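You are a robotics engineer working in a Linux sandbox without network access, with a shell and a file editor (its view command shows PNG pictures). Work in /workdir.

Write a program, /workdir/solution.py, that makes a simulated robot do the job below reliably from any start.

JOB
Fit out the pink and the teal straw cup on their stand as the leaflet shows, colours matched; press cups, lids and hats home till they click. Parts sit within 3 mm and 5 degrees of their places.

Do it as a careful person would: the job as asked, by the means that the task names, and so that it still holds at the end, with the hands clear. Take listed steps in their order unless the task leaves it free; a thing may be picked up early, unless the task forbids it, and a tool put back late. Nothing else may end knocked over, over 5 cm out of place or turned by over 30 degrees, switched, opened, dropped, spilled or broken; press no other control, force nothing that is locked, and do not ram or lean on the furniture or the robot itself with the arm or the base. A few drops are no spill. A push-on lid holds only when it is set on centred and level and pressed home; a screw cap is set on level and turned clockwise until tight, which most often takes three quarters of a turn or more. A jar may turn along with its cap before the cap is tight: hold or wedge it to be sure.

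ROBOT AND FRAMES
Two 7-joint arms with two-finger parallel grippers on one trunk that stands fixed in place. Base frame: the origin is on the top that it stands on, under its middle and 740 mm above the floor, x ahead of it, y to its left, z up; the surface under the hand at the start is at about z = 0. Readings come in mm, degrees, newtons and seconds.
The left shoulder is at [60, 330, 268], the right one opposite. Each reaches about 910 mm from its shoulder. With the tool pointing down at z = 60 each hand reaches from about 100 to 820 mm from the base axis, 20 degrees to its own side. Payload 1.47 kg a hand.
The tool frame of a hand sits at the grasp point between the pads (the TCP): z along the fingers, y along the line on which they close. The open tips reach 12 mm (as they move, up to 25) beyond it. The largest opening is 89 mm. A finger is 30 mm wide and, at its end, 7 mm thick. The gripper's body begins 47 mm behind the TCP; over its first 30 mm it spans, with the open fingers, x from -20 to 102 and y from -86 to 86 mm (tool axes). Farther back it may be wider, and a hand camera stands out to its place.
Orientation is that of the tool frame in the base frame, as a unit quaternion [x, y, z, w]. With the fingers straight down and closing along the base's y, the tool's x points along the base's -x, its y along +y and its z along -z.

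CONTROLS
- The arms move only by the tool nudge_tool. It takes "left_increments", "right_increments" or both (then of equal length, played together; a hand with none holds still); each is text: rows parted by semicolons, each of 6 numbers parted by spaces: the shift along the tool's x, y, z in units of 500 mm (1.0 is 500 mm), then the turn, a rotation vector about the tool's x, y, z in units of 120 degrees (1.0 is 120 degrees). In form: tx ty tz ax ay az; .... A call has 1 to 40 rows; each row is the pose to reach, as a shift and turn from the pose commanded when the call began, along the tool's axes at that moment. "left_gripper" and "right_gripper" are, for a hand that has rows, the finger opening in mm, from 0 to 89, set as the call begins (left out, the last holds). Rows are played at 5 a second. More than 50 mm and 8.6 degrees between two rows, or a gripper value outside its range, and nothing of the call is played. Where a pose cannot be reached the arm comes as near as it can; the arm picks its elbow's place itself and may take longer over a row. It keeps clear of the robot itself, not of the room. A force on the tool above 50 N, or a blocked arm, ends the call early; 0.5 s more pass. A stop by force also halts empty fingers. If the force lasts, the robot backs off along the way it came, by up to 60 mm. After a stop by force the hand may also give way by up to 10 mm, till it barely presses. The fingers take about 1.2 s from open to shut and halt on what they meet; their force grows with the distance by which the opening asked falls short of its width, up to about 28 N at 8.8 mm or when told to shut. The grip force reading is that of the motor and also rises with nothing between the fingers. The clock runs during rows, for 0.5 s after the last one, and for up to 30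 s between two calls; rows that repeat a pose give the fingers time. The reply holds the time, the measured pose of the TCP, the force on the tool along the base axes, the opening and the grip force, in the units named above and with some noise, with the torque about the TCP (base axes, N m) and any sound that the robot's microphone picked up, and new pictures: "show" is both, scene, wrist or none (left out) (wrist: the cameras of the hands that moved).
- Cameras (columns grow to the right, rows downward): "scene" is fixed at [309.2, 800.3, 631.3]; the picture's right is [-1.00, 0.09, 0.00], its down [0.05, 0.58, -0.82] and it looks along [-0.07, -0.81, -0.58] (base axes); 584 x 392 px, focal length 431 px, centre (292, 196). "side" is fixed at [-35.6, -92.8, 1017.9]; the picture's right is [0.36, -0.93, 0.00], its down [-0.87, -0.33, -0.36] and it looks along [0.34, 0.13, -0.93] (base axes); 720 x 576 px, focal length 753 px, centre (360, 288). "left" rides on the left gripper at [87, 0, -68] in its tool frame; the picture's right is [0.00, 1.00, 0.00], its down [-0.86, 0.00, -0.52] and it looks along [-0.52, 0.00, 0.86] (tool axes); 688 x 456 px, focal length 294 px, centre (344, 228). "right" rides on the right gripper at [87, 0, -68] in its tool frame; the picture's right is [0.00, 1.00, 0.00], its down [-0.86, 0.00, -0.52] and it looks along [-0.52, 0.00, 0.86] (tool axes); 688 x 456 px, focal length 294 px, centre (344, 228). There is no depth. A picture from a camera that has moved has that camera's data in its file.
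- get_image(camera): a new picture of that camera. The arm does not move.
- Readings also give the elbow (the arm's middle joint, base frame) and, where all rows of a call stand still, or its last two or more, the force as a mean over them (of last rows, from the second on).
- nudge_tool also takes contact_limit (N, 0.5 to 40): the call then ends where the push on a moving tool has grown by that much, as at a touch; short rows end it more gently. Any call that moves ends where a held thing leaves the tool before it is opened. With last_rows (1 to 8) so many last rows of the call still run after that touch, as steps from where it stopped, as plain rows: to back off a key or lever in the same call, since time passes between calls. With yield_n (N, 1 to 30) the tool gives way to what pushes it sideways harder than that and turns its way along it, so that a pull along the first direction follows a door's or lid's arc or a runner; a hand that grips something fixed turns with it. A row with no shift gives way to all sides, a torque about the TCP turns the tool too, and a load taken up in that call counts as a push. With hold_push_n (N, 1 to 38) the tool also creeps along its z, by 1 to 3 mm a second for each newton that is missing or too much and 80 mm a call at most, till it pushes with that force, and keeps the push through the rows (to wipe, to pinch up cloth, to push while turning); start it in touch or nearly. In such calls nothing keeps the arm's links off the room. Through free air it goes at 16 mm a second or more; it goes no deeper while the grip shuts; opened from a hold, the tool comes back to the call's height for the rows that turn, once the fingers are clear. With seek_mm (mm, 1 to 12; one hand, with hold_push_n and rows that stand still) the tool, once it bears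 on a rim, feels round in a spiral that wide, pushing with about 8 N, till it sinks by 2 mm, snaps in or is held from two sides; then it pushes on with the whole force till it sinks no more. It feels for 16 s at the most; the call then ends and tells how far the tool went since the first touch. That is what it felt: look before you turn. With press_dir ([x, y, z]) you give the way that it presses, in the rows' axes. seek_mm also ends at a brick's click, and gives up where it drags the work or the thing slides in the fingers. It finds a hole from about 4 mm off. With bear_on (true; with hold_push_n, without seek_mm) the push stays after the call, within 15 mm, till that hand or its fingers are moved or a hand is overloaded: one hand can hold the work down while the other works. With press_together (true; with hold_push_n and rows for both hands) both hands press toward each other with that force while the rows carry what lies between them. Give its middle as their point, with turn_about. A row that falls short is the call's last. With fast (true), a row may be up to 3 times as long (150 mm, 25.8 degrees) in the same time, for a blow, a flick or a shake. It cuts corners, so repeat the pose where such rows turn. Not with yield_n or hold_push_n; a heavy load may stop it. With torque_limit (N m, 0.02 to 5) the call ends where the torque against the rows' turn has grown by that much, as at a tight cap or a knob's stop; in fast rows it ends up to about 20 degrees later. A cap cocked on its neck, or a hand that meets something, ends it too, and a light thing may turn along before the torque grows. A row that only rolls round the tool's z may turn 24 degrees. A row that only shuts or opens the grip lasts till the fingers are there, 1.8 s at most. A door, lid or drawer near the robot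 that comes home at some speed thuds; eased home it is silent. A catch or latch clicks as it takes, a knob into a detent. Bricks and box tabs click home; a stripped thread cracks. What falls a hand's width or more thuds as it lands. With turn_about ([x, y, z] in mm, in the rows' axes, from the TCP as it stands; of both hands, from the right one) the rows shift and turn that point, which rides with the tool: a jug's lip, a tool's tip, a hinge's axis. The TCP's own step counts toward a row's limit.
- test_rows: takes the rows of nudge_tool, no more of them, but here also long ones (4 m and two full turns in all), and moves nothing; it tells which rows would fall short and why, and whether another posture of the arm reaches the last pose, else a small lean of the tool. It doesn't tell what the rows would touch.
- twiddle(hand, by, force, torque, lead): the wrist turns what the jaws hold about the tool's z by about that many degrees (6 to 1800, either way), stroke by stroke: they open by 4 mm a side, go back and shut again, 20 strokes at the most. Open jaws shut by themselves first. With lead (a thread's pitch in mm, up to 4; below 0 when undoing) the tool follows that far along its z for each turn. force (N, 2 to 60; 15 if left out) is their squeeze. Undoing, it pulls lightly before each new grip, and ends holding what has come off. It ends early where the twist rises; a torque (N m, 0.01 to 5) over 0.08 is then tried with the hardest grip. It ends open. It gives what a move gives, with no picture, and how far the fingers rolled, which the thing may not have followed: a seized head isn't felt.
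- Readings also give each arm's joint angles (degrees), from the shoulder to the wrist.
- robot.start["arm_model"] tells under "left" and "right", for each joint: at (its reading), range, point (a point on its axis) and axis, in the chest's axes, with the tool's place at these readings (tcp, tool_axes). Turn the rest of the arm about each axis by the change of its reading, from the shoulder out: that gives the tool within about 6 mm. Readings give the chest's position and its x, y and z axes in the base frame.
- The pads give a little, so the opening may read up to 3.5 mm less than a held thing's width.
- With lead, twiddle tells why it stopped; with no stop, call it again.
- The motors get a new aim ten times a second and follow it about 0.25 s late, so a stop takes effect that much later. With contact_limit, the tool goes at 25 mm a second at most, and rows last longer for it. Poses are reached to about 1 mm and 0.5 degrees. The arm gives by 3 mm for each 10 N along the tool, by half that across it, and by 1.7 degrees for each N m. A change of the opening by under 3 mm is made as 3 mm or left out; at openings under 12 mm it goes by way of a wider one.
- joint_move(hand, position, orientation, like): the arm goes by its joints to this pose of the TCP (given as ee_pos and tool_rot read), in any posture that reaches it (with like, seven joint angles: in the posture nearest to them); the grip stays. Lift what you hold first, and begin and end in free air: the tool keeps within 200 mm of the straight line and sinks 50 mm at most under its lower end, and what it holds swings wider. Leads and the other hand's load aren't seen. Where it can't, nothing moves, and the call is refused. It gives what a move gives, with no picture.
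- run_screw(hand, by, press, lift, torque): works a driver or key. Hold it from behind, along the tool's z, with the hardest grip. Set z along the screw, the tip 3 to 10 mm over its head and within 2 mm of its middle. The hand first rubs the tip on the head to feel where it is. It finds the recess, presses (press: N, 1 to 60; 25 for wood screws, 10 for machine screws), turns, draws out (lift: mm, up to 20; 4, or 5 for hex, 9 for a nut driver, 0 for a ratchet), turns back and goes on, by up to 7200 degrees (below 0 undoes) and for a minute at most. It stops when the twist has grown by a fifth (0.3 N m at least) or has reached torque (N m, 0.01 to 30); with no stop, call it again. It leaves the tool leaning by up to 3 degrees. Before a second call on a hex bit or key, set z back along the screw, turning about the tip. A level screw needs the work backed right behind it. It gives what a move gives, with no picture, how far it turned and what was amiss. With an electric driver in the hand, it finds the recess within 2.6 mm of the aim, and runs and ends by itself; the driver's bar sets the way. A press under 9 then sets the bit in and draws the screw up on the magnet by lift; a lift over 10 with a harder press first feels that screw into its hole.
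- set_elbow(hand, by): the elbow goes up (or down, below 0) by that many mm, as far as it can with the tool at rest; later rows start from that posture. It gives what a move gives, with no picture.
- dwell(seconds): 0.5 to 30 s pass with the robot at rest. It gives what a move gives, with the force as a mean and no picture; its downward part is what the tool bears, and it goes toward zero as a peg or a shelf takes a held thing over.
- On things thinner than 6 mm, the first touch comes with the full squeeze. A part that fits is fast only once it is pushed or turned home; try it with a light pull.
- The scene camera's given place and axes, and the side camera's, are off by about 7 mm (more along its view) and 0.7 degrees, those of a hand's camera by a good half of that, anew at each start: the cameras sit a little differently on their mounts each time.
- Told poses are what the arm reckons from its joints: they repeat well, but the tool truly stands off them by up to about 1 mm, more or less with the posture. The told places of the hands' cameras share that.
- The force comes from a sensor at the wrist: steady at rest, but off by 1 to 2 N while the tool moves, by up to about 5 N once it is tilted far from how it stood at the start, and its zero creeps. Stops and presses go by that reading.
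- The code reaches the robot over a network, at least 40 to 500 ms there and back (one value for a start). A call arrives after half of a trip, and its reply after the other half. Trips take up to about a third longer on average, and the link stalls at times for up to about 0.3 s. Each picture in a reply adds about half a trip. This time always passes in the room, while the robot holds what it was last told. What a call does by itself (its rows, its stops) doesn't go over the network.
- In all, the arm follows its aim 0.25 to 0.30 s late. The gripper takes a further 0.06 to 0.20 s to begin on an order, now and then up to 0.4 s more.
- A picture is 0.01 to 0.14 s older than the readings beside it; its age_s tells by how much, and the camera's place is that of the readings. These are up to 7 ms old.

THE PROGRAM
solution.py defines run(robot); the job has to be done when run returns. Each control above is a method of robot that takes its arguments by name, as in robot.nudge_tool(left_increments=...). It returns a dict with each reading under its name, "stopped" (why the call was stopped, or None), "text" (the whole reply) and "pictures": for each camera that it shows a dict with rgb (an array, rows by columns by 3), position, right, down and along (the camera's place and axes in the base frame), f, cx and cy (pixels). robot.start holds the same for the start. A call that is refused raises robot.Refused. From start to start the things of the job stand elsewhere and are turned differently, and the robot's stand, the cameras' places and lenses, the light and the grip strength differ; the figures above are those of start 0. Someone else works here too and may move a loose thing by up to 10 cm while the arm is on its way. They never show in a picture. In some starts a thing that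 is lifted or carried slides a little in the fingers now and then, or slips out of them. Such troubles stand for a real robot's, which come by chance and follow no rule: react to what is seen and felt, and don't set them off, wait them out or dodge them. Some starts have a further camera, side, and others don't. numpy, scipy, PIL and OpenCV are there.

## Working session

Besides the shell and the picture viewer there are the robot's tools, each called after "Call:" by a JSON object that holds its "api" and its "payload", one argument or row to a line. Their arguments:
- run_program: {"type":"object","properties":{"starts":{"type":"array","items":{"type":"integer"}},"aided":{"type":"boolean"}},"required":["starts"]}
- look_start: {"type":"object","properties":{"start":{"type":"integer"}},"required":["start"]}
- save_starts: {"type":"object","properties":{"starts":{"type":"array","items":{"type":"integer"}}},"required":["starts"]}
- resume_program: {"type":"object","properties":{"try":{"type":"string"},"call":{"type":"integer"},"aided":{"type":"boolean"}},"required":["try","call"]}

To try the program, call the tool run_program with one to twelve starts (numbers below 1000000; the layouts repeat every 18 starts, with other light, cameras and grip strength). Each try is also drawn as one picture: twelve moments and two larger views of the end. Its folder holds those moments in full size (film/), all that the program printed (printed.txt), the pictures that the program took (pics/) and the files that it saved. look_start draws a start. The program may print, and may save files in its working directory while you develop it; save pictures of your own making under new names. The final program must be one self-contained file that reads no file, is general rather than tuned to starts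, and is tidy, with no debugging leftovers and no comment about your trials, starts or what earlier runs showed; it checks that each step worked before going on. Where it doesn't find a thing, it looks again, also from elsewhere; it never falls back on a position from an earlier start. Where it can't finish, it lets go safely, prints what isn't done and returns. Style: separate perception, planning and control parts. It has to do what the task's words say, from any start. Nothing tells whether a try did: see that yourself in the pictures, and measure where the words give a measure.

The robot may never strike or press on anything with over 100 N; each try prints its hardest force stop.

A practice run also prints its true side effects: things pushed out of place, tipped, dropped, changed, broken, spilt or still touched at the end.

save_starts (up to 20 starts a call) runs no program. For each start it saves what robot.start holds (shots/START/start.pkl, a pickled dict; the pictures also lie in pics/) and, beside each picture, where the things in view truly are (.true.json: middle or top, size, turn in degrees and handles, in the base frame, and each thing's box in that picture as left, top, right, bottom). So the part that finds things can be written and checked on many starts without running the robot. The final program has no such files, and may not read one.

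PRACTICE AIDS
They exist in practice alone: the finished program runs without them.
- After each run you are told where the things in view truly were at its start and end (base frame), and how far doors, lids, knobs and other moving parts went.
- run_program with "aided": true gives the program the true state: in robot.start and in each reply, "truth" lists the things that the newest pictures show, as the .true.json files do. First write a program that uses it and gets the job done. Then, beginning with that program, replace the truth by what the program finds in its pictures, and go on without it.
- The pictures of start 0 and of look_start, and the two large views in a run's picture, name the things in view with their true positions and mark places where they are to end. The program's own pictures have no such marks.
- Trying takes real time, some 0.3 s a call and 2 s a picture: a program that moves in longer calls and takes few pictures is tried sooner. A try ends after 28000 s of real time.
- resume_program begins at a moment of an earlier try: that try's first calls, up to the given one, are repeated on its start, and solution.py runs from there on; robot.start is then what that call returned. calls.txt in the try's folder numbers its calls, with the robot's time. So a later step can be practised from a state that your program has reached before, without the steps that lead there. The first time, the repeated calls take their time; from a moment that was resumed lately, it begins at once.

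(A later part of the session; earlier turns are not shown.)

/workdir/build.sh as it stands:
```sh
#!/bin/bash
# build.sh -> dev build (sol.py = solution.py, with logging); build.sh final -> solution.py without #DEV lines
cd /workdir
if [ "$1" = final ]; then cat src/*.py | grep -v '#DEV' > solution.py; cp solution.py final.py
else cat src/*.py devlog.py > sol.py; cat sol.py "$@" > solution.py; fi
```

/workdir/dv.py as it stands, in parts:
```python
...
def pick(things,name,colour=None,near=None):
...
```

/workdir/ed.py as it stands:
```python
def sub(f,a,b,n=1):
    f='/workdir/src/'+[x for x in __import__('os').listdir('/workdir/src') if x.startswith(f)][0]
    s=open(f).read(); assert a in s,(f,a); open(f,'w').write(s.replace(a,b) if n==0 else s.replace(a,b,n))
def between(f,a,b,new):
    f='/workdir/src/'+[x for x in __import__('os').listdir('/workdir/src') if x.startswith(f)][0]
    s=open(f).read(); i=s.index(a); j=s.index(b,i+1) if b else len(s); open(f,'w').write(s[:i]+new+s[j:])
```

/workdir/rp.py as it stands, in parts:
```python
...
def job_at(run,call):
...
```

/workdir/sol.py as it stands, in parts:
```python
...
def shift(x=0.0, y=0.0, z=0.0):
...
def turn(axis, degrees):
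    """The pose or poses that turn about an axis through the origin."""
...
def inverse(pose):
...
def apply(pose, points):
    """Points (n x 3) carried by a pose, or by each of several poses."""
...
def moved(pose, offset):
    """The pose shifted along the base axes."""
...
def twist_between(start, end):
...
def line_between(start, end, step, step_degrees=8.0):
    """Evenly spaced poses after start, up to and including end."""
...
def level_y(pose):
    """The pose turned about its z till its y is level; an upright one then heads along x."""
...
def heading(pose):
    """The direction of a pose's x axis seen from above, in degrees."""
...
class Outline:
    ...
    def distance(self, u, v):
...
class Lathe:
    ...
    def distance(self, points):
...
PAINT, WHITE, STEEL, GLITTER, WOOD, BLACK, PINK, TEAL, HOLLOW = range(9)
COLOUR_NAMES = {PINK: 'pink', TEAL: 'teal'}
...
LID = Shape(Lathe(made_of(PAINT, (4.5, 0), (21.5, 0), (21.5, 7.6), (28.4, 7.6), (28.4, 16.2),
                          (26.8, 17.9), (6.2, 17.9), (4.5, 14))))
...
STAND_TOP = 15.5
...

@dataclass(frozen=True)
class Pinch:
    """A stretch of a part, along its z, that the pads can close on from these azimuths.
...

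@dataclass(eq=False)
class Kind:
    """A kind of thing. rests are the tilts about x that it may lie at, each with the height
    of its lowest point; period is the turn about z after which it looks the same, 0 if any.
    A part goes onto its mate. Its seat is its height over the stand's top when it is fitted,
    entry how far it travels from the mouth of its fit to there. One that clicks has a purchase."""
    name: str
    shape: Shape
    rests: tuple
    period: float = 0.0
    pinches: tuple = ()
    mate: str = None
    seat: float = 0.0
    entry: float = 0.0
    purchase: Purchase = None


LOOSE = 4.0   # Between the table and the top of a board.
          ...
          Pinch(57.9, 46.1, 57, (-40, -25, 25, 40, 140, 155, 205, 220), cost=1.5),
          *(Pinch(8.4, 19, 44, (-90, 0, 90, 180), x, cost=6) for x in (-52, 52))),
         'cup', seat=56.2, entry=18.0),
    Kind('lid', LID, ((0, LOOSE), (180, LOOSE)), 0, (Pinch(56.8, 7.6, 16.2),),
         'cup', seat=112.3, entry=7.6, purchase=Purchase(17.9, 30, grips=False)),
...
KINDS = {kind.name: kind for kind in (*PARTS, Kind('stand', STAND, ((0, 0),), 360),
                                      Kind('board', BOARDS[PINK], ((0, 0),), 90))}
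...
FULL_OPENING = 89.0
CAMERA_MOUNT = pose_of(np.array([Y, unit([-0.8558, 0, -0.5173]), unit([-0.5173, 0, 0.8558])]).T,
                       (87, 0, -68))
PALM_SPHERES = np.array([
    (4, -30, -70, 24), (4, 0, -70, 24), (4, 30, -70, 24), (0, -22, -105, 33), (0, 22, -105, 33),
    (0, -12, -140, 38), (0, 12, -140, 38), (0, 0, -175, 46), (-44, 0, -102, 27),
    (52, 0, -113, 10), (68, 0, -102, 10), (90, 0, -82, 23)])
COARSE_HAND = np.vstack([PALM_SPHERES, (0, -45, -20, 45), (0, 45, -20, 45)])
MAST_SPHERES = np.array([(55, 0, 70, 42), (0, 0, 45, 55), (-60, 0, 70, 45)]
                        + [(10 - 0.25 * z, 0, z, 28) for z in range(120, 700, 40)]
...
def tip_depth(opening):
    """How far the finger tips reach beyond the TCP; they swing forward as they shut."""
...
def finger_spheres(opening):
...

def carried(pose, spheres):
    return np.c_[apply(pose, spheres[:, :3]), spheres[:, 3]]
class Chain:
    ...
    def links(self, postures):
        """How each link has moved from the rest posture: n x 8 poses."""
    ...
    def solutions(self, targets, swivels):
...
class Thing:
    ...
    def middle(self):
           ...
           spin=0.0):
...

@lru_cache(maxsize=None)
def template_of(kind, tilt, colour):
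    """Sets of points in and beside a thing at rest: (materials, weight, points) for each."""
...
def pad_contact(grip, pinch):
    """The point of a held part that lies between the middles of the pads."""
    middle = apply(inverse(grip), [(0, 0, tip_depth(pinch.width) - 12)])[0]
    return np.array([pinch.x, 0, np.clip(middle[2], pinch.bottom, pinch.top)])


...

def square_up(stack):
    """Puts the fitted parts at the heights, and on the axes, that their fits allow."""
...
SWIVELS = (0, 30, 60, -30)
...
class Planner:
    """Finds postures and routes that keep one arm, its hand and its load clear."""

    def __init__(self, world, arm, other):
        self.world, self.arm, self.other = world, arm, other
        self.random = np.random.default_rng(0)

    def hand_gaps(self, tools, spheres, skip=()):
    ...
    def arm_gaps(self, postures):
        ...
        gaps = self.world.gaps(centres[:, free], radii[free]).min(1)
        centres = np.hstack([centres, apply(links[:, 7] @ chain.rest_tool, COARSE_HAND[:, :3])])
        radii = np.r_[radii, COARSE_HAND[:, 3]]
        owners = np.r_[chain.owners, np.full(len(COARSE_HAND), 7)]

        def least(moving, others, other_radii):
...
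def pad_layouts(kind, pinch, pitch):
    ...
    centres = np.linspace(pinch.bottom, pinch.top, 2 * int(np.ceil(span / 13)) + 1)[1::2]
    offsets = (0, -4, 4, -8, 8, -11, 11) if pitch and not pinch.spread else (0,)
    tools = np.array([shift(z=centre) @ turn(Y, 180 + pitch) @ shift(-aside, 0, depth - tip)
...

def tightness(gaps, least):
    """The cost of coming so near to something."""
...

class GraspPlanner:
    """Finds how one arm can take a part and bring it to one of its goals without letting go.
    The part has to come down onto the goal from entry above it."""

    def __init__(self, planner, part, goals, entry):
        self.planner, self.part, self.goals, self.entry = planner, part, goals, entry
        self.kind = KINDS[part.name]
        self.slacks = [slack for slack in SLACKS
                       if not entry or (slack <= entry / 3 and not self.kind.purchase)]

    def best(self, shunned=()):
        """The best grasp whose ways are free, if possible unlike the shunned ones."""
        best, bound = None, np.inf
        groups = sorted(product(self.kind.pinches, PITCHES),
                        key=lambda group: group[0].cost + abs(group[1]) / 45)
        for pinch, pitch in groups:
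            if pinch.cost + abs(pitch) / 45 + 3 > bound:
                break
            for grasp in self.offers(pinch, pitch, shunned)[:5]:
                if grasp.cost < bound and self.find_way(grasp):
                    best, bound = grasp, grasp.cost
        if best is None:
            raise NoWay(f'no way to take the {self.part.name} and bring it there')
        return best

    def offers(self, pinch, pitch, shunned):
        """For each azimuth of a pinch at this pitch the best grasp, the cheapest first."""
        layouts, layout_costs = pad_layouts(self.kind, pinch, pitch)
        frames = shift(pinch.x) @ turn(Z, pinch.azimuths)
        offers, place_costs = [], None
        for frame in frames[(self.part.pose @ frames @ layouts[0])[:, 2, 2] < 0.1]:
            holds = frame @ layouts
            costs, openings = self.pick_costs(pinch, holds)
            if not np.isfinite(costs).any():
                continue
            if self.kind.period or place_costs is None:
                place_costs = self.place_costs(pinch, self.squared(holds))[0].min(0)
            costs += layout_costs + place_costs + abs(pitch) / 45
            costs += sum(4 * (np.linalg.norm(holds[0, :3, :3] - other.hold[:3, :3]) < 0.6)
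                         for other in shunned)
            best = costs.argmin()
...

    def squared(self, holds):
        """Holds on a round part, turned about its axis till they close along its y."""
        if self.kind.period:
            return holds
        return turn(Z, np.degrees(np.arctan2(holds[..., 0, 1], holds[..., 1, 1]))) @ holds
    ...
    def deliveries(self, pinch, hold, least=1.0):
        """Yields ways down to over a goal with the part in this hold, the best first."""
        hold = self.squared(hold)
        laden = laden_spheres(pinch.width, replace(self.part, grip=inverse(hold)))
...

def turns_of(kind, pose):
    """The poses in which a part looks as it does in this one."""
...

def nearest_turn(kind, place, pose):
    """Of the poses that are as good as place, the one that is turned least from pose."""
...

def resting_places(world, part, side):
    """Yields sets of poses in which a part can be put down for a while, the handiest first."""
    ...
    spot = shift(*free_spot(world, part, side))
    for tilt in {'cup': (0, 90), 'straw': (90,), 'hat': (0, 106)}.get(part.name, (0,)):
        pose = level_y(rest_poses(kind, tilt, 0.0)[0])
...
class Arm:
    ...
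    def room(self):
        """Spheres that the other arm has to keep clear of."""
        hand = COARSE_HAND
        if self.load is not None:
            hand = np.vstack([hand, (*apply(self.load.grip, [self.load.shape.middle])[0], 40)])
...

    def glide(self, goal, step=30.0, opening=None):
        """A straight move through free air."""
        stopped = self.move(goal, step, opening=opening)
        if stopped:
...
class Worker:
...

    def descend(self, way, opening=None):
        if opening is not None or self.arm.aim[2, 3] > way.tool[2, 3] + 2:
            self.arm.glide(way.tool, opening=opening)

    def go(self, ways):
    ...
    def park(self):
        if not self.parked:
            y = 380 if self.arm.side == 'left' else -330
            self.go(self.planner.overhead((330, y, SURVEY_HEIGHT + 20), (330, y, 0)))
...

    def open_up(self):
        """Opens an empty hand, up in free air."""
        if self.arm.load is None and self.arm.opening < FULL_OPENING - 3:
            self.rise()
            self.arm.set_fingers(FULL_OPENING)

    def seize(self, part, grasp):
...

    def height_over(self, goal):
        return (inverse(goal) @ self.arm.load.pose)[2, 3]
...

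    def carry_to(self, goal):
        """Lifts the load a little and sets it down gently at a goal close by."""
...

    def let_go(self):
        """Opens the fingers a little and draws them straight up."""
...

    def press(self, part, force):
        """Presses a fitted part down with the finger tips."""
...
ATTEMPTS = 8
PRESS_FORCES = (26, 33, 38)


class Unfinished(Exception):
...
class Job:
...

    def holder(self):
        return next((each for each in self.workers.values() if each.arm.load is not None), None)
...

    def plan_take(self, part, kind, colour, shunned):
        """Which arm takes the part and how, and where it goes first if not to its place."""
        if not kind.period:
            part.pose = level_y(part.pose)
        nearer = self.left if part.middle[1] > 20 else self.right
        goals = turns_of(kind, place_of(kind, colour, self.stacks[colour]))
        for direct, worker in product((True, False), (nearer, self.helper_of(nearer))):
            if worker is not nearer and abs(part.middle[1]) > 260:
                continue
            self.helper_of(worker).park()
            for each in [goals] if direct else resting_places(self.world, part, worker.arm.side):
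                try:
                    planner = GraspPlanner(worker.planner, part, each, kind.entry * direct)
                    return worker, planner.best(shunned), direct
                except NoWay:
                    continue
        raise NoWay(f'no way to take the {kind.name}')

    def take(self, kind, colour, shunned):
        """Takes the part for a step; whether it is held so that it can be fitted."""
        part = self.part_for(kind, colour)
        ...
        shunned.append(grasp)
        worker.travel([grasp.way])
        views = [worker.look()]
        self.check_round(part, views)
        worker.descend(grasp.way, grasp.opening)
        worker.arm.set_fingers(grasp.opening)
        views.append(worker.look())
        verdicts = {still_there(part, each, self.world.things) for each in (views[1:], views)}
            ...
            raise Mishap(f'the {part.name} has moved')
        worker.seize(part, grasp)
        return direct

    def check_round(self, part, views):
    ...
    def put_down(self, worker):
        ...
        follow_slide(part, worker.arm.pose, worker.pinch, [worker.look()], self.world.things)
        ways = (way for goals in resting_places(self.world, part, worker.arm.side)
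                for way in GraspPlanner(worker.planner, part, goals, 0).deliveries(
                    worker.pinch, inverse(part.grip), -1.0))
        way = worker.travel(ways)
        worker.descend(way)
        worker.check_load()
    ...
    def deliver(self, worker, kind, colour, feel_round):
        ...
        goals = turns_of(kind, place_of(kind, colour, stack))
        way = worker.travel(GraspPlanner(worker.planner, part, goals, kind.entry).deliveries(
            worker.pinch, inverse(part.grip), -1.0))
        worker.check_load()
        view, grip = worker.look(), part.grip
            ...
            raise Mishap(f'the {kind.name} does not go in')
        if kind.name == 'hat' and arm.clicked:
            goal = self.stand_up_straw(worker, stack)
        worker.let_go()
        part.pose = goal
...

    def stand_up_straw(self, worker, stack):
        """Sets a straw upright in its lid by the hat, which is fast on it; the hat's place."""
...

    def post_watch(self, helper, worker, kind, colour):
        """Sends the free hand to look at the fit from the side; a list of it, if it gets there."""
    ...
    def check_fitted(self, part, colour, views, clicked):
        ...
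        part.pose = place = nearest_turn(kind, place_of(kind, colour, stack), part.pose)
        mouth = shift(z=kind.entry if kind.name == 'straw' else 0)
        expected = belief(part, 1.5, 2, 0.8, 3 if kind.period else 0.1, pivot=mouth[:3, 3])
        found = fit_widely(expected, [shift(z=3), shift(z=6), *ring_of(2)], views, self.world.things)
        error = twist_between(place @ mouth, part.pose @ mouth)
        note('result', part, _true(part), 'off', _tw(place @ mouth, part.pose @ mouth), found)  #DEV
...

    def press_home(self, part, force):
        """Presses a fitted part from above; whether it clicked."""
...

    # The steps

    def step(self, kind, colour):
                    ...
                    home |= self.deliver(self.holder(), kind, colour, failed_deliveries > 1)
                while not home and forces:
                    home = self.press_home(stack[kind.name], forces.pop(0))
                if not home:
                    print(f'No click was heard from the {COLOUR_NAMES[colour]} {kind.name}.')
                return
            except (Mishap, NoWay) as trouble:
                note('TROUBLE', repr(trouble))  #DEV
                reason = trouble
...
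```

```bash
cd /workdir; cat > e1.py <<'EOF'
from ed import *
between('20','@dataclass(frozen=True)\nclass Pinch','@dataclass(frozen=True)\nclass Purchase','''@dataclass(eq=False)
class Pinch:
    """A stretch of a part, along the z axis of a frame on it, that the pads can close on from
    these azimuths. It touches each pad along two lines if it has a spread. A makeshift one
    only serves to move the part as it lies."""
    width: float
    bottom: float
    top: float
    azimuths: tuple = tuple(range(0, 360, 15))
    frame: np.ndarray = field(default_factory=shift)
    cost: float = 0.0
    spread: float = 0.0
    makeshift: bool = False


''')
sub('20',"Pinch(8.4, 19, 44, (-90, 0, 90, 180), x, cost=6) for x in (-52, 52))","Pinch(8.4, 19, 44, (-90, 0, 90, 180), shift(x), cost=6) for x in (-52, 52))")
sub('20',"Kind('lid', LID, ((0, LOOSE), (180, LOOSE)), 0,","Kind('lid', LID, ((0, LOOSE), (90, LOOSE), (180, LOOSE)), 0,")
sub('47',"""    middle = apply(inverse(grip), [(0, 0, tip_depth(pinch.width) - 12)])[0]
    return np.array([pinch.x, 0, np.clip(middle[2], pinch.bottom, pinch.top)])
""","""    middle = apply(inverse(grip @ pinch.frame), [Z * (tip_depth(pinch.width) - 12)])[0]
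    return apply(pinch.frame, [Z * np.clip(middle[2], pinch.bottom, pinch.top)])[0]
""")
sub('55',"@lru_cache(maxsize=None)\ndef pad_layouts","@lru_cache(maxsize=500)\ndef pad_layouts")
sub('55',"if pitch and not pinch.spread else (0,)","if pitch and pinch.spread < 8 else (0,)")
sub('55','''def tightness(gaps, least):''','''def makeshift_pinches(part):
    """Level pinches on a part as it lies, wherever its two outermost points face each other."""
    points, pinches = apply(part.pose, part.shape.edges.point), []
    for facing in turn(Z, np.arange(0, 180, 15)):
        seen = apply(inverse(facing), points)
        ends = np.array([seen[side > side.max() - 0.3].mean(0) for side in (-seen[:, 1], seen[:, 1])])
        aside, width, _ = np.abs(ends[1] - ends[0])
        frame = inverse(part.pose) @ facing @ shift(*ends.mean(0)[:2], ends[:, 2].min())
        if width < FULL_OPENING - 12 and aside < min(width / 2, 15):
            pinches.append(Pinch(width, -1, 1, (0, 180), frame, 4 * aside / width, aside / 2, True))
    return pinches


def tightness(gaps, least):''')
sub('55','''    def best(self, shunned=()):
        """The best grasp whose ways are free, if possible unlike the shunned ones."""
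        best, bound = None, np.inf
        groups = sorted(product(self.kind.pinches, PITCHES),
''','''    def best(self, pinches, shunned):
        """The best grasp whose ways are free, if possible unlike the shunned ones."""
        best, bound = None, np.inf
        groups = sorted(product(pinches, PITCHES),
''')
sub('55',"frames = shift(pinch.x) @ turn(Z, pinch.azimuths)","frames = pinch.frame @ turn(Z, pinch.azimuths)")
sub('55',"""            if self.kind.period or place_costs is None:
                place_costs = self.place_costs(pinch, self.squared(holds))[0].min(0)""","""            if place_costs is None or not self.all_round(pinch):
                place_costs = self.place_costs(pinch, self.squared(pinch, holds))[0].min(0)""")
sub('55','''    def squared(self, holds):
        """Holds on a round part, turned about its axis till they close along its y."""
        if self.kind.period:
''','''    def all_round(self, pinch):
        """Whether it is all the same from which azimuth the part is held."""
        return not (self.kind.period or pinch.makeshift)

    def squared(self, pinch, holds):
        """Holds on a round part, turned about its axis till they close along its y."""
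        if not self.all_round(pinch):
''')
sub('55',"hold = self.squared(hold)","hold = self.squared(pinch, hold)")
sub('55',"""    for tilt in {'cup': (0, 90), 'straw': (90,), 'hat': (0, 106)}.get(part.name, (0,)):""","""    for tilt in {'charm': (0,), 'straw': (90,), 'hat': (0, 106)}.get(part.name, (0, 90)):""")
sub('55','''def resting_places(world, part, side):''','''def as_it_lies(world, part, side):
    """The poses on a free spot in which a part leans as it does now."""
    underside = apply(part.pose, part.shape.edges.point)[:, 2].min()
    return (shift(*free_spot(world, part, side)) @ turn(Z, np.arange(0, 360, 30))
            @ moved(part.pose, -np.r_[part.middle[:2], underside]))


def resting_places(world, part, side):''')
between('80','    def plan_take','    def take(','''    def plan_take(self, part, kind, colour, shunned):
        """Which arm takes the part and how, and whether it can bring it straight to its place.
        If not, the part is first put down anew: in a better pose, or at least on a freer spot."""
        if not kind.period:
            part.pose = level_y(part.pose)
        workers = self.workers_near(part.middle)
        places = turns_of(kind, place_of(kind, colour, self.stacks[colour]))
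        options = [(worker, places, kind.entry, kind.pinches) for worker in workers]
        options += [(worker, goals, 0, kind.pinches) for worker in workers
                    for goals in resting_places(self.world, part, worker.arm.side)]
        options += [(worker, as_it_lies(self.world, part, worker.arm.side), 0,
                     makeshift_pinches(part)) for worker in workers]
        for worker, goals, entry, pinches in options:
            self.helper_of(worker).park()
            grasp = GraspPlanner(worker.planner, part, goals, entry).best(pinches, shunned)
            if grasp is not None:
                return worker, grasp, goals is places
        raise NoWay(f'no way to take the {kind.name}')

''')
sub('55','''        if best is None:
            raise NoWay(f'no way to take the {self.part.name} and bring it there')
''','')
sub('55','"""The best grasp whose ways are free, if possible unlike the shunned ones."""','"""The best grasp whose ways are free, if possible unlike the shunned ones; or None."""')
sub('80','''    def holder(self):''','''    def workers_near(self, point):
        """The workers that may reach for a point, the nearer first."""
        workers = [self.left, self.right] if point[1] > 20 else [self.right, self.left]
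        return workers if abs(point[1]) < 260 else workers[:1]

    def holder(self):''')
sub('80','''        ways = (way for goals in resting_places(self.world, part, worker.arm.side)
                for way in GraspPlanner(worker.planner, part, goals, 0).deliveries(
                    worker.pinch, inverse(part.grip), -1.0))
        way = worker.travel(ways)
''','''        places = [as_it_lies(self.world, part, worker.arm.side)]
        if not worker.pinch.makeshift:
            places = resting_places(self.world, part, worker.arm.side)
        way = worker.travel(way for goals in places for way in worker.deliveries(goals, 0))
''')
sub('80','''        way = worker.travel(GraspPlanner(worker.planner, part, goals, kind.entry).deliveries(
            worker.pinch, inverse(part.grip), -1.0))
''','''        way = worker.travel(worker.deliveries(goals, kind.entry))
''')
sub('70','''    def height_over(self, goal):''','''    def deliveries(self, goals, entry):
        """Ways to bring the load, held as it is, over one of the goals."""
        load = self.arm.load
        return GraspPlanner(self.planner, load, goals, entry).deliveries(
            self.pinch, inverse(load.grip), least=-1.0)

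    def height_over(self, goal):''')
sub('70',"y = 380 if self.arm.side == 'left' else -330","y = 450 if self.arm.side == 'left' else -330")
EOF
python e1.py; ./build.sh; cat > t.py <<'EOF'
from rp import *
import sys
for run,col,call in (('018_start128',PINK,548),('018_start133',TEAL,664),('018_start141',PINK,583)):
    job=job_at(run,call); W=job.world; hat=pick(W.things,'hat',col)
    print([(round(p.width),round(p.spread,1),round((hat.pose@p.frame)[2,3],1)) for p in makeshift_pinches(hat)])
    t=time.time()
    try:
        w,g,d=job.plan_take(hat,KINDS['hat'],col,[]); T=hat.pose@g.hold
        print(w.arm.side,d,g.cost,g.pinch.width,g.opening,T[:3].round(2),time.time()-t)
    except NoWay as e: print(e,time.time()-t)
EOF
python t.py
```

```text
[(29, np.float64(2.2), np.float64(3.4)), (27, np.float64(5.0), np.float64(3.5)), (20, np.float64(4.2), np.float64(7.1)), (19, np.float64(0.0), np.float64(9.8)), (20, np.float64(3.1), np.float64(8.1)), (26, np.float64(5.8), np.float64(3.5)), (28, np.float64(3.0), np.float64(3.4)), (29, np.float64(0.6), np.float64(3.2)), (29, np.float64(0.1), np.float64(2.1)), (29, np.float64(0.2), np.float64(3.2))]
right False 13.068623860976142 29.351924121312663 47.35192412131266 [[   0.84   -0.26   -0.48  176.69]
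 [  -0.22   -0.97    0.13 -374.82]
 [  -0.5    -0.     -0.87   29.2 ]] 82.36621141433716
[(29, np.float64(0.2), np.float64(3.0)), (29, np.float64(0.7), np.float64(4.5)), (28, np.float64(3.4), np.float64(4.7)), (26, np.float64(6.1), np.float64(4.8)), (20, np.float64(1.6), np.float64(10.0)), (19, np.float64(1.3), np.float64(10.3)), (21, np.float64(4.1), np.float64(7.8)), (27, np.float64(4.7), np.float64(4.7)), (29, np.float64(1.8), np.float64(4.6)), (29, np.float64(0.0), np.float64(4.1))]
no way to take the hat 32.99991846084595
[(19, np.float64(1.2), np.float64(9.7)), (19, np.float64(1.1), np.float64(9.6)), (28, np.float64(3.7), np.float64(3.6)), (29, np.float64(1.2), np.float64(3.5)), (29, np.float64(0.1), np.float64(2.6)), (29, np.float64(0.0), np.float64(3.2)), (29, np.float64(1.7), np.float64(3.6)), (28, np.float64(4.4), np.float64(3.7)), (21, np.float64(4.0), np.float64(7.4))]
right False 9.726865476288436 29.33478397940263 47.33478397940263 [[  0.25  -0.97  -0.07 315.38]
 [ -0.93  -0.26   0.25 -25.71]
 [ -0.26   0.    -0.97  29.06]] 12.562034845352173
```

```bash
cd /workdir; cat > t.py <<'EOF'
from rp import *
import sys
for run,col,call in (('018_start133',TEAL,664),):
    job=job_at(run,call); W=job.world; hat=pick(W.things,'hat',col); hat.pose=level_y(hat.pose)
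    w=job.left; job.right.park()
    gp=GraspPlanner(w.planner,hat,as_it_lies(W,hat,'left'),0)
    for pinch in makeshift_pinches(hat):
        print(round(pinch.width),round(heading(hat.pose@pinch.frame)),end=': ')
        for pitch in PITCHES[:13]:
            L,lc=pad_layouts(KINDS['hat'],pinch,pitch); frames=pinch.frame@turn(Z,pinch.azimuths)
            for frame in frames:
                c,o=gp.pick_costs(pinch,frame@L)
                if np.isfinite(c).any():
                    t=hat.pose@frame@L[c.argmin()]; e=w.planner.postures(t[None])[1][0]; print(pitch,round(c.min(),1),round(e,1),end='; ')
        print()
    for lean in (15,22,30,38,45,60):
        T=shift(143,407,28)@turn(Y,lean)@turn(Y,180)@turn(Z,[0,180])
        q,v=w.arm.chain.solutions(T,SWIVELS)
        print(lean,w.planner.postures(T)[1].round(1),v.sum(1),[w.planner.arm_gaps(q[k][v[k]]).max().round() for k in (0,1) if v[k].any()])
EOF
python t.py
```

```text
29 0: 8 2.2 inf; -8 2.2 inf; 15 2.9 inf; -15 2.9 inf; 22 3.9 inf; -22 3.9 inf; 
29 15: 
28 30: 
26 45: 
20 75: 0 3.4 inf; 0 3.4 inf; 8 4.5 inf; 8 4.5 inf; -8 4.5 inf; -8 4.5 inf; 
19 90: 0 2.7 inf; 0 2.7 inf; 8 3.6 inf; 8 3.6 inf; -8 3.6 inf; -8 3.6 inf; 15 4.6 inf; 15 4.6 inf; -15 4.6 inf; -15 4.6 inf; 
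21 105: 
27 135: 
29 150: 
29 165: 45 3.8 inf; 60 4.5 inf; 
15 [inf inf] [2 0] [np.float64(-3.0)]
22 [inf inf] [2 1] [np.float64(-1.0), np.float64(-1.0)]
30 [inf inf] [10 14] [np.float64(1.0), np.float64(1.0)]
38 [inf inf] [11 19] [np.float64(4.0), np.float64(4.0)]
45 [inf inf] [ 3 18] [np.float64(6.0), np.float64(6.0)]
60 [inf inf] [10 17] [np.float64(9.0), np.float64(9.0)]
```

```bash
cd /workdir; cat xp.py; cat x1.py | head -40; python - <<'EOF'
import pickle
s=pickle.load(open('shots/0/start.pkl','rb')); print(s['arm_model']['left']['range'])
EOF
cat > e1.py <<'EOF'
from ed import *
sub('25',"COARSE_HAND = np.vstack([PALM_SPHERES, (0, -45, -20, 45), (0, 45, -20, 45)])","""COARSE_HAND = np.vstack([PALM_SPHERES] + [(0, side * y, z, radius) for side in (1, -1)
                                          for y, z, radius in ((14, 5, 25), (38, -12, 28), (62, -55, 32))])""")
EOF
python e1.py; ./build.sh; cat > t.py <<'EOF'
from rp import *
import sys
for o in (0,20,40,60,89):
    f=finger_spheres(o); print(o,(np.linalg.norm(f[:,None,:3]-COARSE_HAND[:,:3],axis=-1)+f[:,3:]-COARSE_HAND[:,3]).min(1).max().round(1),end='; ')
for run,col,call in (('018_start133',TEAL,664),):
    job=job_at(run,call); W=job.world; hat=pick(W.things,'hat',col)
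    t=time.time()
    try:
        w,g,d=job.plan_take(hat,KINDS['hat'],col,[]); T=hat.pose@g.hold
        print(w.arm.side,d,g.cost,g.pinch.width,g.opening,T[:3].round(2),np.degrees(g.posture).round(),w.planner.arm_gaps(np.array([g.posture,g.way.posture])),time.time()-t)
    except NoWay as e: print(e,time.time()-t)
EOF
python t.py
```

```text
class Mini(Arm):
    def __init__(s, robot, side):
        s.robot, s.side, s.load = robot, side, None; s.read(robot.start); s.aim = s.pose
    def show(s, tag=''):
        r = s.reply; print(tag, r['time'], s.pose[:3,3].round(1), s.force, s.width, [l[:90] for l in r['text'].split('\n') if not l.startswith(('time','left','right','chest','head','truth'))])

def run(robot):
    a = Mini.__new__(Mini); a.robot, a.side, a.load, a.clicked = robot, 'right', None, False
    a.read(robot.start); a.aim = a.pose; a.show('start')
    a.set_fingers(62)
    T = pose_of(a.aim[:3,:3], (275.0, 116.0, 143.5))
    a.glide(moved(T, Z*25)); a.show(a.feel(T, 4))
    a.set_fingers(37); a.wait(); a.show('shut')
    for k in range(1):
        a.show(a.feel(moved(a.aim, -Z*14), 26, 2)); a.wait(); a.show()
    a.glide(moved(a.aim, Z*((a.pose-a.aim)[2,3]))); a.show('ease')
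    a.set_fingers(58); a.show('open'); a.glide(moved(a.aim, Z*40)); a.show()
[[-175.0, 175.0], [-116.0, 118.0], [-175.0, 175.0], [-3.0, 181.0], [-175.0, 175.0], [-95.0, 178.0], [-175.0, 175.0]]
0 13.2; 20 8.0; 40 5.1; 60 6.0; 89 3.1; left True 14.784110776855503 19 31.0 [[ -0.18  -0.97   0.17 136.94]
 [ -0.69  -0.    -0.73 406.32]
 [  0.7   -0.25  -0.67  34.36]] [ -58.   38.  -30.  144. -147.  -57.  -39.] [13.65688796 42.01360994] 4.664874076843262
```

```bash
cd /workdir; cat > e1.py <<'EOF'
from ed import *
between('25','COARSE_HAND =','MAST_SPHERES',"""FINGER_ROOM = np.array([(0, 14, 6, 25), (0, 18, -26, 22), (0, 40, -10, 30), (0, 60, -55, 33)])
COARSE_HAND = np.vstack([PALM_SPHERES, FINGER_ROOM, FINGER_ROOM * [1, -1, 1, 1]])
""")
between('70','    def carry_to(','    def let_go','')
between('70','    def press(self',None,'''    def poise(self, kind, place, turns):
        """Brings the fingers over a fitted part, turned by one of these angles."""
        tools = pressing_tool(kind, place @ turn(Z, turns), poised=True)
        self.rise()
        self.arm.set_fingers(kind.purchase.opening + 14 * kind.purchase.grips)
        self.go(self.planner.viewpoints(tools, np.zeros(len(tools))))

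    def press(self, kind, place, force):
        """From over a fitted part, gets a purchase on it and presses it down."""
        arm, purchase, opening = self.arm, kind.purchase, self.arm.opening
        place = place @ turn(Z, heading(arm.aim) + 180 - heading(place))
        seat, clear = pressing_tool(kind, place), pressing_tool(kind, place, poised=True)
        arm.glide(clear, 8)
        ready = arm.feel(seat @ shift(z=7 * (not purchase.grips)), TOUCH) or purchase.grips
        ready &= (arm.pose - seat)[2, 3] < 5
        note('touch', ready, (arm.pose - seat)[2, 3].round(1))  #DEV
        if ready and purchase.grips:
            arm.set_fingers(purchase.opening - 10)
            ready = abs(arm.width - purchase.opening) < 4
        if ready and force:
            arm.feel(arm.aim @ shift(z=GIVE * force), force, 2)
            note('pressed', (arm.pose - seat)[2, 3].round(1), arm.force, arm.width, arm.clicked)  #DEV
            self.ease()
        arm.set_fingers(opening)
        arm.glide(clear, 12)
''')
sub('55','''def nearest_turn(''','''def upright_place(kind, stack):
    """Where a part belongs on the axis of a cup."""
    return shift(*stack['cup'].pose[:2, 3], STAND_TOP + kind.seat)


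def pressing_tool(kind, place, poised=False):
    """The tool pose with the finger tips on a part's purchase, or poised clear above the part."""
    height = kind.shape.high[2] + 27 if poised else kind.purchase.height
    return place @ shift(z=height + tip_depth(kind.purchase.opening)) @ turn(Y, 180)


def nearest_turn(''')
sub('47','''def square_up(stack):''','''def find_fitted(part, views, things):
    """Finds a part near the place where it was fitted; its fit."""
    kind = KINDS[part.name]
    expected = belief(part, 1.5, 2, 0.8, 3 if kind.period else 0.1,
                      pivot=STRAW_PIVOT * (kind.name == 'straw'))
    return fit_widely(expected, [shift(z=3), shift(z=6), *ring_of(2), *ring_of(5, 8)], views, things)


def square_up(stack):''')
sub('80','''        if kind.name == 'hat' and arm.clicked:
            goal = self.stand_up_straw(worker, stack)
''','')
between('80','    def stand_up_straw','    def post_watch','')
between('80',"        mouth = shift(z=kind.entry if","        error = twist_between(place @ mouth","""        found = find_fitted(part, views, self.world.things)
        mouth = shift(*STRAW_PIVOT * (kind.name == 'straw'))
""")
between('80','    def press_home','    # The steps','''    def press_home(self, kind, colour, force, turns=range(0, 360, 15)):
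        """Presses a fitted part from above, with the nearest hand that can; that worker."""
        stack = self.stacks[colour]
        place = upright_place(kind, stack)
        for worker in sorted(self.workers.values(), key=lambda each: each.parked):
            self.helper_of(worker).park()
            try:
                worker.poise(kind, place, np.array(turns))
            except NoWay:
                continue
            follow_stack(stack, [worker.look()], self.world.things)
            worker.arm.clicked = False
            worker.press(kind, upright_place(kind, stack), force)
            return worker
        raise NoWay(f'no way to press the {kind.name}')

    def straighten(self, colour):
        """Stands a leaning straw up. A pinch on its hat, from the side that it leans to,
        brings both onto the cup's axis."""
        stack = self.stacks[colour]
        for _ in range(3):
            x, y, _ = stack['hat'].middle - stack['lid'].middle
            note('lean', round(x, 1), round(y, 1), _true(stack['hat']), _true(stack['lid']))  #DEV
            if np.hypot(x, y) < MOST_LEAN:
                return
            turns = np.degrees(np.arctan2(y, x)) + np.array([90, 270, 78, 102, 258, 282])
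            views = [self.press_home(KINDS['hat'], colour, 0, turns).look()]
            follow_stack(stack, views, self.world.things)
            stack['hat'].pose = upright_place(KINDS['hat'], stack)
            find_fitted(stack['hat'], views, self.world.things)

''')
sub('80','''                while not home and forces:
                    home = self.press_home(stack[kind.name], forces.pop(0))
''','''                while not home and forces:
                    home = self.press_home(kind, colour, forces[0]).arm.clicked
                    forces.pop(0)
''')
sub('80','''                    print(f'No click was heard from the {COLOUR_NAMES[colour]} {kind.name}.')
''','''                    print(f'No click was heard from the {COLOUR_NAMES[colour]} {kind.name}.')
                if kind.name == 'hat':
                    self.straighten(colour)
''')
sub('80',"PRESS_FORCES = (26, 33, 38)\n","PRESS_FORCES = (26, 33, 38)\nMOST_LEAN = 1.6   # Of a hat from the axis of its cup.\n")
sub('80',"""        for worker, goals, entry, pinches in options:
""","""        for worker, goals, entry, pinches in options[::-1] if len(shunned) > 2 else options:
""")
sub('80',"""        worker.seize(part, grasp)
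        return direct""","""        worker.seize(part, grasp)
        shunned.clear()
        return direct""")
EOF
python e1.py; ./build.sh; python t.py; grep -n "parked" src/*.py
```

```text
0 4.3; 20 8.2; 40 2.9; 60 4.2; 89 3.5; no way to take the hat 37.028599977493286
src/70_work.py:15:        self.parked, self.pinch = False, None
src/70_work.py:30:        self.parked = False
src/70_work.py:55:        if not self.parked:
src/70_work.py:58:            self.parked = True
src/80_job.py:308:        for worker in sorted(self.workers.values(), key=lambda each: each.parked):
```

```bash
cd /workdir; cat > e1.py <<'EOF'
from ed import *
between('25','FINGER_ROOM =','MAST_SPHERES',"")
sub('25','''def carried(pose, spheres):''','''def coarse_hand(opening):
    pad, tip = opening / 2, tip_depth(opening)
    one = np.array([(0, pad + 4, tip - 14, 21), (0, pad + 17, tip - 49, 27),
                    finger_spheres(opening)[-1] * [1, -1, 1, 1]])
    return np.vstack([one, one * [1, -1, 1, 1], PALM_SPHERES])


def carried(pose, spheres):''')
sub('60',"hand = COARSE_HAND\n","hand = coarse_hand(self.opening)\n")
sub('50','''    """Finds postures and routes that keep one arm, its hand and its load clear."""

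    def __init__(self, world, arm, other):
        self.world, self.arm, self.other = world, arm, other
''','''    """Finds postures and routes that keep one arm, its hand and its load clear.
    It reckons with the given opening of the fingers, else with the present one."""

    def __init__(self, world, arm, other, opening=None):
        self.world, self.arm, self.other, self.opening = world, arm, other, opening
''')
sub('50','''        centres = np.hstack([centres, apply(links[:, 7] @ chain.rest_tool, COARSE_HAND[:, :3])])
        radii = np.r_[radii, COARSE_HAND[:, 3]]
        owners = np.r_[chain.owners, np.full(len(COARSE_HAND), 7)]
''','''        hand = coarse_hand(self.opening or self.arm.opening)
        centres = np.hstack([centres, apply(links[:, 7] @ chain.rest_tool, hand[:, :3])])
        radii, owners = np.r_[radii, hand[:, 3]], np.r_[chain.owners, np.full(len(hand), 7)]
''')
between('55','class GraspPlanner:','def turns_of','''class GraspPlanner:
    """Finds how one arm can take a part by one pinch and bring it to one of its goals without
    letting go. The part has to come down onto the goal from entry above it."""

    def __init__(self, planner, part, pinch, goals, entry):
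        self.part, self.pinch, self.goals, self.entry = part, pinch, goals, entry
        self.kind = KINDS[part.name]
        self.openings = np.minimum(pinch.width + np.array([18, 12, 7]), FULL_OPENING)
        self.planner = Planner(planner.world, planner.arm, planner.other, self.openings[0])
        self.all_round = not (self.kind.period or pinch.makeshift)
        self.slacks = [slack for slack in SLACKS
                       if not entry or (slack <= entry / 3 and not self.kind.purchase)]

    def offers(self, pitch, shunned):
        """For each azimuth at this pitch the best grasp, the cheapest first."""
        layouts, layout_costs = pad_layouts(self.kind, self.pinch, pitch)
        frames = self.pinch.frame @ turn(Z, self.pinch.azimuths)
        offers, place_costs = [], None
        for frame in frames[(self.part.pose @ frames @ layouts[0])[:, 2, 2] < 0.1]:
            holds = frame @ layouts
            costs, openings = self.pick_costs(holds)
            if not np.isfinite(costs).any():
                continue
            if place_costs is None or not self.all_round:
                place_costs = self.place_costs(self.squared(holds))[0].min(0)
            costs += layout_costs + place_costs + abs(pitch) / 45
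            costs += sum(4 * (np.linalg.norm(holds[0, :3, :3] - other.hold[:3, :3]) < 0.6)
                         for other in shunned)
            best = costs.argmin()
            if np.isfinite(costs[best]):
                offers.append(Grasp(costs[best], self.pinch, holds[best], openings[best]))
        if offers:
            tools = self.part.pose @ np.array([offer.hold for offer in offers])
            postures, efforts = self.planner.postures(tools)
            for offer, posture, effort in zip(offers, postures, efforts + awkwardness(tools)):
                offer.posture, offer.cost = posture, offer.cost + effort
        return sorted(offers, key=lambda offer: offer.cost)

    def squared(self, holds):
        """Holds on a round part, turned about its axis till they close along its y."""
        if not self.all_round:
            return holds
        return turn(Z, np.degrees(np.arctan2(holds[..., 0, 1], holds[..., 1, 1]))) @ holds

    def own_gaps(self, holds, spheres):
        """The least distance from spheres on the tool to the part itself."""
        centres = apply(holds, spheres[:, :3])
        distances = self.part.shape.distance(centres.reshape(-1, 3)).reshape(centres.shape[:-1])
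        return (distances - spheres[:, 3]).min(-1)

    def pick_costs(self, holds):
        """For each hold the cost of reaching it where the part lies, and the opening to use."""
        planner, tools, skip = self.planner, self.part.pose @ holds, (self.part,)
        palm = np.vstack([PALM_SPHERES, (0, 0, -52, 5)])
        costs = np.where(self.own_gaps(holds, palm) > 8, 0.0, np.inf)
        costs += tightness(planner.hand_gaps(tools, laden_spheres(self.pinch.width), skip), 0.6)
        eyes = (tools @ shift(z=-STAND_OFF) @ CAMERA_MOUNT)[:, :3, 3]
        sights = np.linspace(self.part.middle, eyes, 12)[1:]
        costs += 2 * (planner.world.gaps(sights, skip=skip).min(0) < 1)
        usable = np.flatnonzero(np.isfinite(costs))
        options = np.full((3, len(holds)), np.inf)
        for option, opening, narrowness in zip(options, self.openings, (0, 0.4, 1.5)):
            if len(usable):
                spheres = np.vstack([carried(shift(z=-back), laden_spheres(opening))
                                     for back in (0, STAND_OFF)])
                gaps = np.minimum(planner.hand_gaps(tools[usable], spheres, skip),
                                  self.own_gaps(holds[usable], spheres))
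                option[usable] = narrowness + tightness(gaps, 1.5)
        return costs + options.min(0), self.openings[options.argmin(0)]

    def place_costs(self, holds, least=1.0):
        """The cost of letting go at each goal with each hold, and a posture for each goal."""
        tools, width = self.goals[:, None] @ holds, self.pinch.width
        spheres = np.vstack([laden_spheres(width), laden_spheres(width + RELEASE)])
        own_gaps = self.own_gaps(holds, laden_spheres(width + RELEASE))
        costs = np.inf
        for slack in (0, *self.slacks):
            gaps = self.planner.hand_gaps(moved(tools, Z * slack), spheres, (self.part,))
            costs = np.minimum(costs, 0.6 * slack + tightness(np.minimum(gaps, own_gaps), least))
            if np.isfinite(costs).all():
                break
        postures = np.zeros((len(self.goals), 7))
        usable = np.flatnonzero(np.isfinite(costs).any(1))
        if len(usable):
            samples = tools[usable, costs[usable].argmin(1)]
            postures[usable], efforts = self.planner.postures(samples)
            costs[usable] += (efforts + awkwardness(samples))[:, None]
        return costs, postures

    def laden(self, hold):
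        return laden_spheres(self.pinch.width, replace(self.part, grip=inverse(hold)))

    def deliveries(self, hold, least=1.0):
        """Yields ways down to over a goal with the part in this hold, the best first."""
        hold = self.squared(hold)
        costs, postures = self.place_costs(hold[None], least)
        for goal in np.argsort(costs[:, 0])[:min(6, np.isfinite(costs).sum())]:
            last = self.goals[goal] @ hold
            way = self.planner.way_down(
                postures[goal], [moved(last, Z * (self.entry + HOVER)), last], self.laden(hold))
            if way is not None:
                yield way

    def find_way(self, grasp):
        """Whether the arm can come to the part, lift it, and come down with it at a goal."""
        planner, tool, laden = self.planner, self.part.pose @ grasp.hold, self.laden(grasp.hold)
        grasp.way = planner.way_down(grasp.posture, [tool @ shift(z=-STAND_OFF), tool],
                                     laden_spheres(grasp.opening))
        if grasp.way is None:
            return False
        lift = line_between(tool, planner.above(tool, laden), 12.0)
        gaps = planner.hand_gaps(np.array([tool, *lift]), laden, (self.part,))
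        return (gaps.min() > min(gaps[0], 0) - 2
                and planner.glide(grasp.posture, lift[-1]) is not None
                and any(self.deliveries(grasp.hold)))


def best_grasp(planners, shunned):
    """The best grasp whose ways are free, if possible unlike the shunned ones; or None."""
    best, bound = None, np.inf
    groups = [(planner.pinch.cost + abs(pitch) / 45 + 3, planner, pitch)
              for planner, pitch in product(planners, PITCHES)]
    for least_cost, planner, pitch in sorted(groups, key=lambda group: group[0]):
        if least_cost > bound:
            break
        for grasp in planner.offers(pitch, shunned)[:5]:
            if grasp.cost < bound and planner.find_way(grasp):
                best, bound = grasp, grasp.cost
    return best


''')
sub('80',"grasp = GraspPlanner(worker.planner, part, goals, entry).best(pinches, shunned)","""grasp = best_grasp([GraspPlanner(worker.planner, part, pinch, goals, entry)
                                for pinch in pinches], shunned)""")
sub('70','''        load = self.arm.load
        return GraspPlanner(self.planner, load, goals, entry).deliveries(
            self.pinch, inverse(load.grip), least=-1.0)
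''','''        planner = GraspPlanner(self.planner, self.arm.load, self.pinch, goals, entry)
        return planner.deliveries(inverse(self.arm.load.grip), least=-1.0)
''')
sub('70','''    def descend(self, way, opening=None):
        if opening is not None or self.arm.aim[2, 3] > way.tool[2, 3] + 2:
            self.arm.glide(way.tool, opening=opening)
''','''    def descend(self, way):
        if self.arm.aim[2, 3] > way.tool[2, 3] + 2:
            self.arm.glide(way.tool)
''')
sub('70','''    def open_up(self):
        """Opens an empty hand, up in free air."""
        if self.arm.load is None and self.arm.opening < FULL_OPENING - 3:
            self.rise()
            self.arm.set_fingers(FULL_OPENING)
''','''    def open_up(self, opening=FULL_OPENING):
        """Sets the opening of an empty hand, up in free air."""
        if self.arm.load is None and abs(self.arm.opening - opening) > 1:
            self.rise()
            self.arm.set_fingers(opening)
''')
sub('70','''        self.rise()
        self.arm.set_fingers(kind.purchase.opening + 14 * kind.purchase.grips)
''','''        self.open_up(kind.purchase.opening + 14 * kind.purchase.grips)
''')
sub('80','''        worker.travel([grasp.way])
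''','''        worker.open_up(grasp.opening)
        worker.travel([grasp.way])
''')
sub('80','''        worker.descend(grasp.way, grasp.opening)
        worker.arm.set_fingers(grasp.opening)
''','''        worker.descend(grasp.way)
''')
sub('60','''    def glide(self, goal, step=30.0, opening=None):
        """A straight move through free air."""
        stopped = self.move(goal, step, opening=opening)''','''    def glide(self, goal, step=30.0):
        """A straight move through free air."""
        stopped = self.move(goal, step)''')
EOF
python e1.py; ./build.sh; cat > t.py <<'EOF'
from rp import *
import sys
for o in (0,20,40,60,89):
    f=finger_spheres(o); C=coarse_hand(o); print(o,(np.linalg.norm(f[:,None,:3]-C[:,:3],axis=-1)+f[:,3:]-C[:,3]).min(1).max().round(1),end='; ')
for run,col,call in (('018_start133',TEAL,664),('018_start128',PINK,548),('018_start141',PINK,583)):
    job=job_at(run,call); W=job.world; hat=pick(W.things,'hat',col)
    t=time.time()
    try:
        w,g,d=job.plan_take(hat,KINDS['hat'],col,[]); T=hat.pose@g.hold; w.arm.opening=g.opening
        print(w.arm.side,d,g.cost,g.pinch.width,g.opening,T[:3].round(2),np.degrees(g.posture).round(),w.planner.arm_gaps(np.array([g.posture,g.way.posture])),time.time()-t)
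    except NoWay as e: print(e,time.time()-t)
EOF
python t.py
```

```text
0 0.9; 20 0.9; 40 0.9; 60 0.9; 89 0.9; left True 14.784110776855503 19 31.0 [[ -0.18  -0.97   0.17 136.94]
 [ -0.69  -0.    -0.73 406.32]
 [  0.7   -0.25  -0.67  34.36]] [ -58.   38.  -30.  144. -147.  -57.  -39.] [13.65688796 40.83081929] 5.0107102394104
right True 13.185844549331952 19 31.0 [[  -0.2    -0.82   -0.54  178.56]
 [  -0.67    0.52   -0.54 -375.63]
 [   0.72    0.25   -0.65   33.33]] [-44.  -0.  60. 165. -24.  63. 153.] [27.28941449 40.5698111 ] 4.855108022689819
right False 9.726865476288436 29.33478397940263 47.33478397940263 [[  0.25  -0.97  -0.07 315.38]
 [ -0.93  -0.26   0.25 -25.71]
 [ -0.26   0.    -0.97  29.06]] [ 18.   9.  30. 149.  30.  17.  94.] [50. 50.] 12.545064210891724
```

```bash
cd /workdir; cat > x3.py <<'EOF'

def run(robot):
    robot = Recorder(robot); job = Job(robot)
    def go():
        job.survey()
        kind = KINDS['hat']
        for colour in COLOURS:
            for forced in (False, True):
                shunned = []
                for attempt in range(4):
                    try:
                        if forced:
                            shunned = shunned + [Grasp(0, None, shift(), 0)] * 3 if len(shunned) < 3 else shunned
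                        job.take(kind, colour, shunned); job.put_down(job.holder()); note('DONE', colour, forced); break
                    except (Mishap, NoWay) as e:
                        note('TROUBLE', repr(e)); job.recover()
                        if job.holder(): job.put_down(job.holder())
    guarded(go)
EOF
./build.sh x3.py
```

```text
(no output)
```

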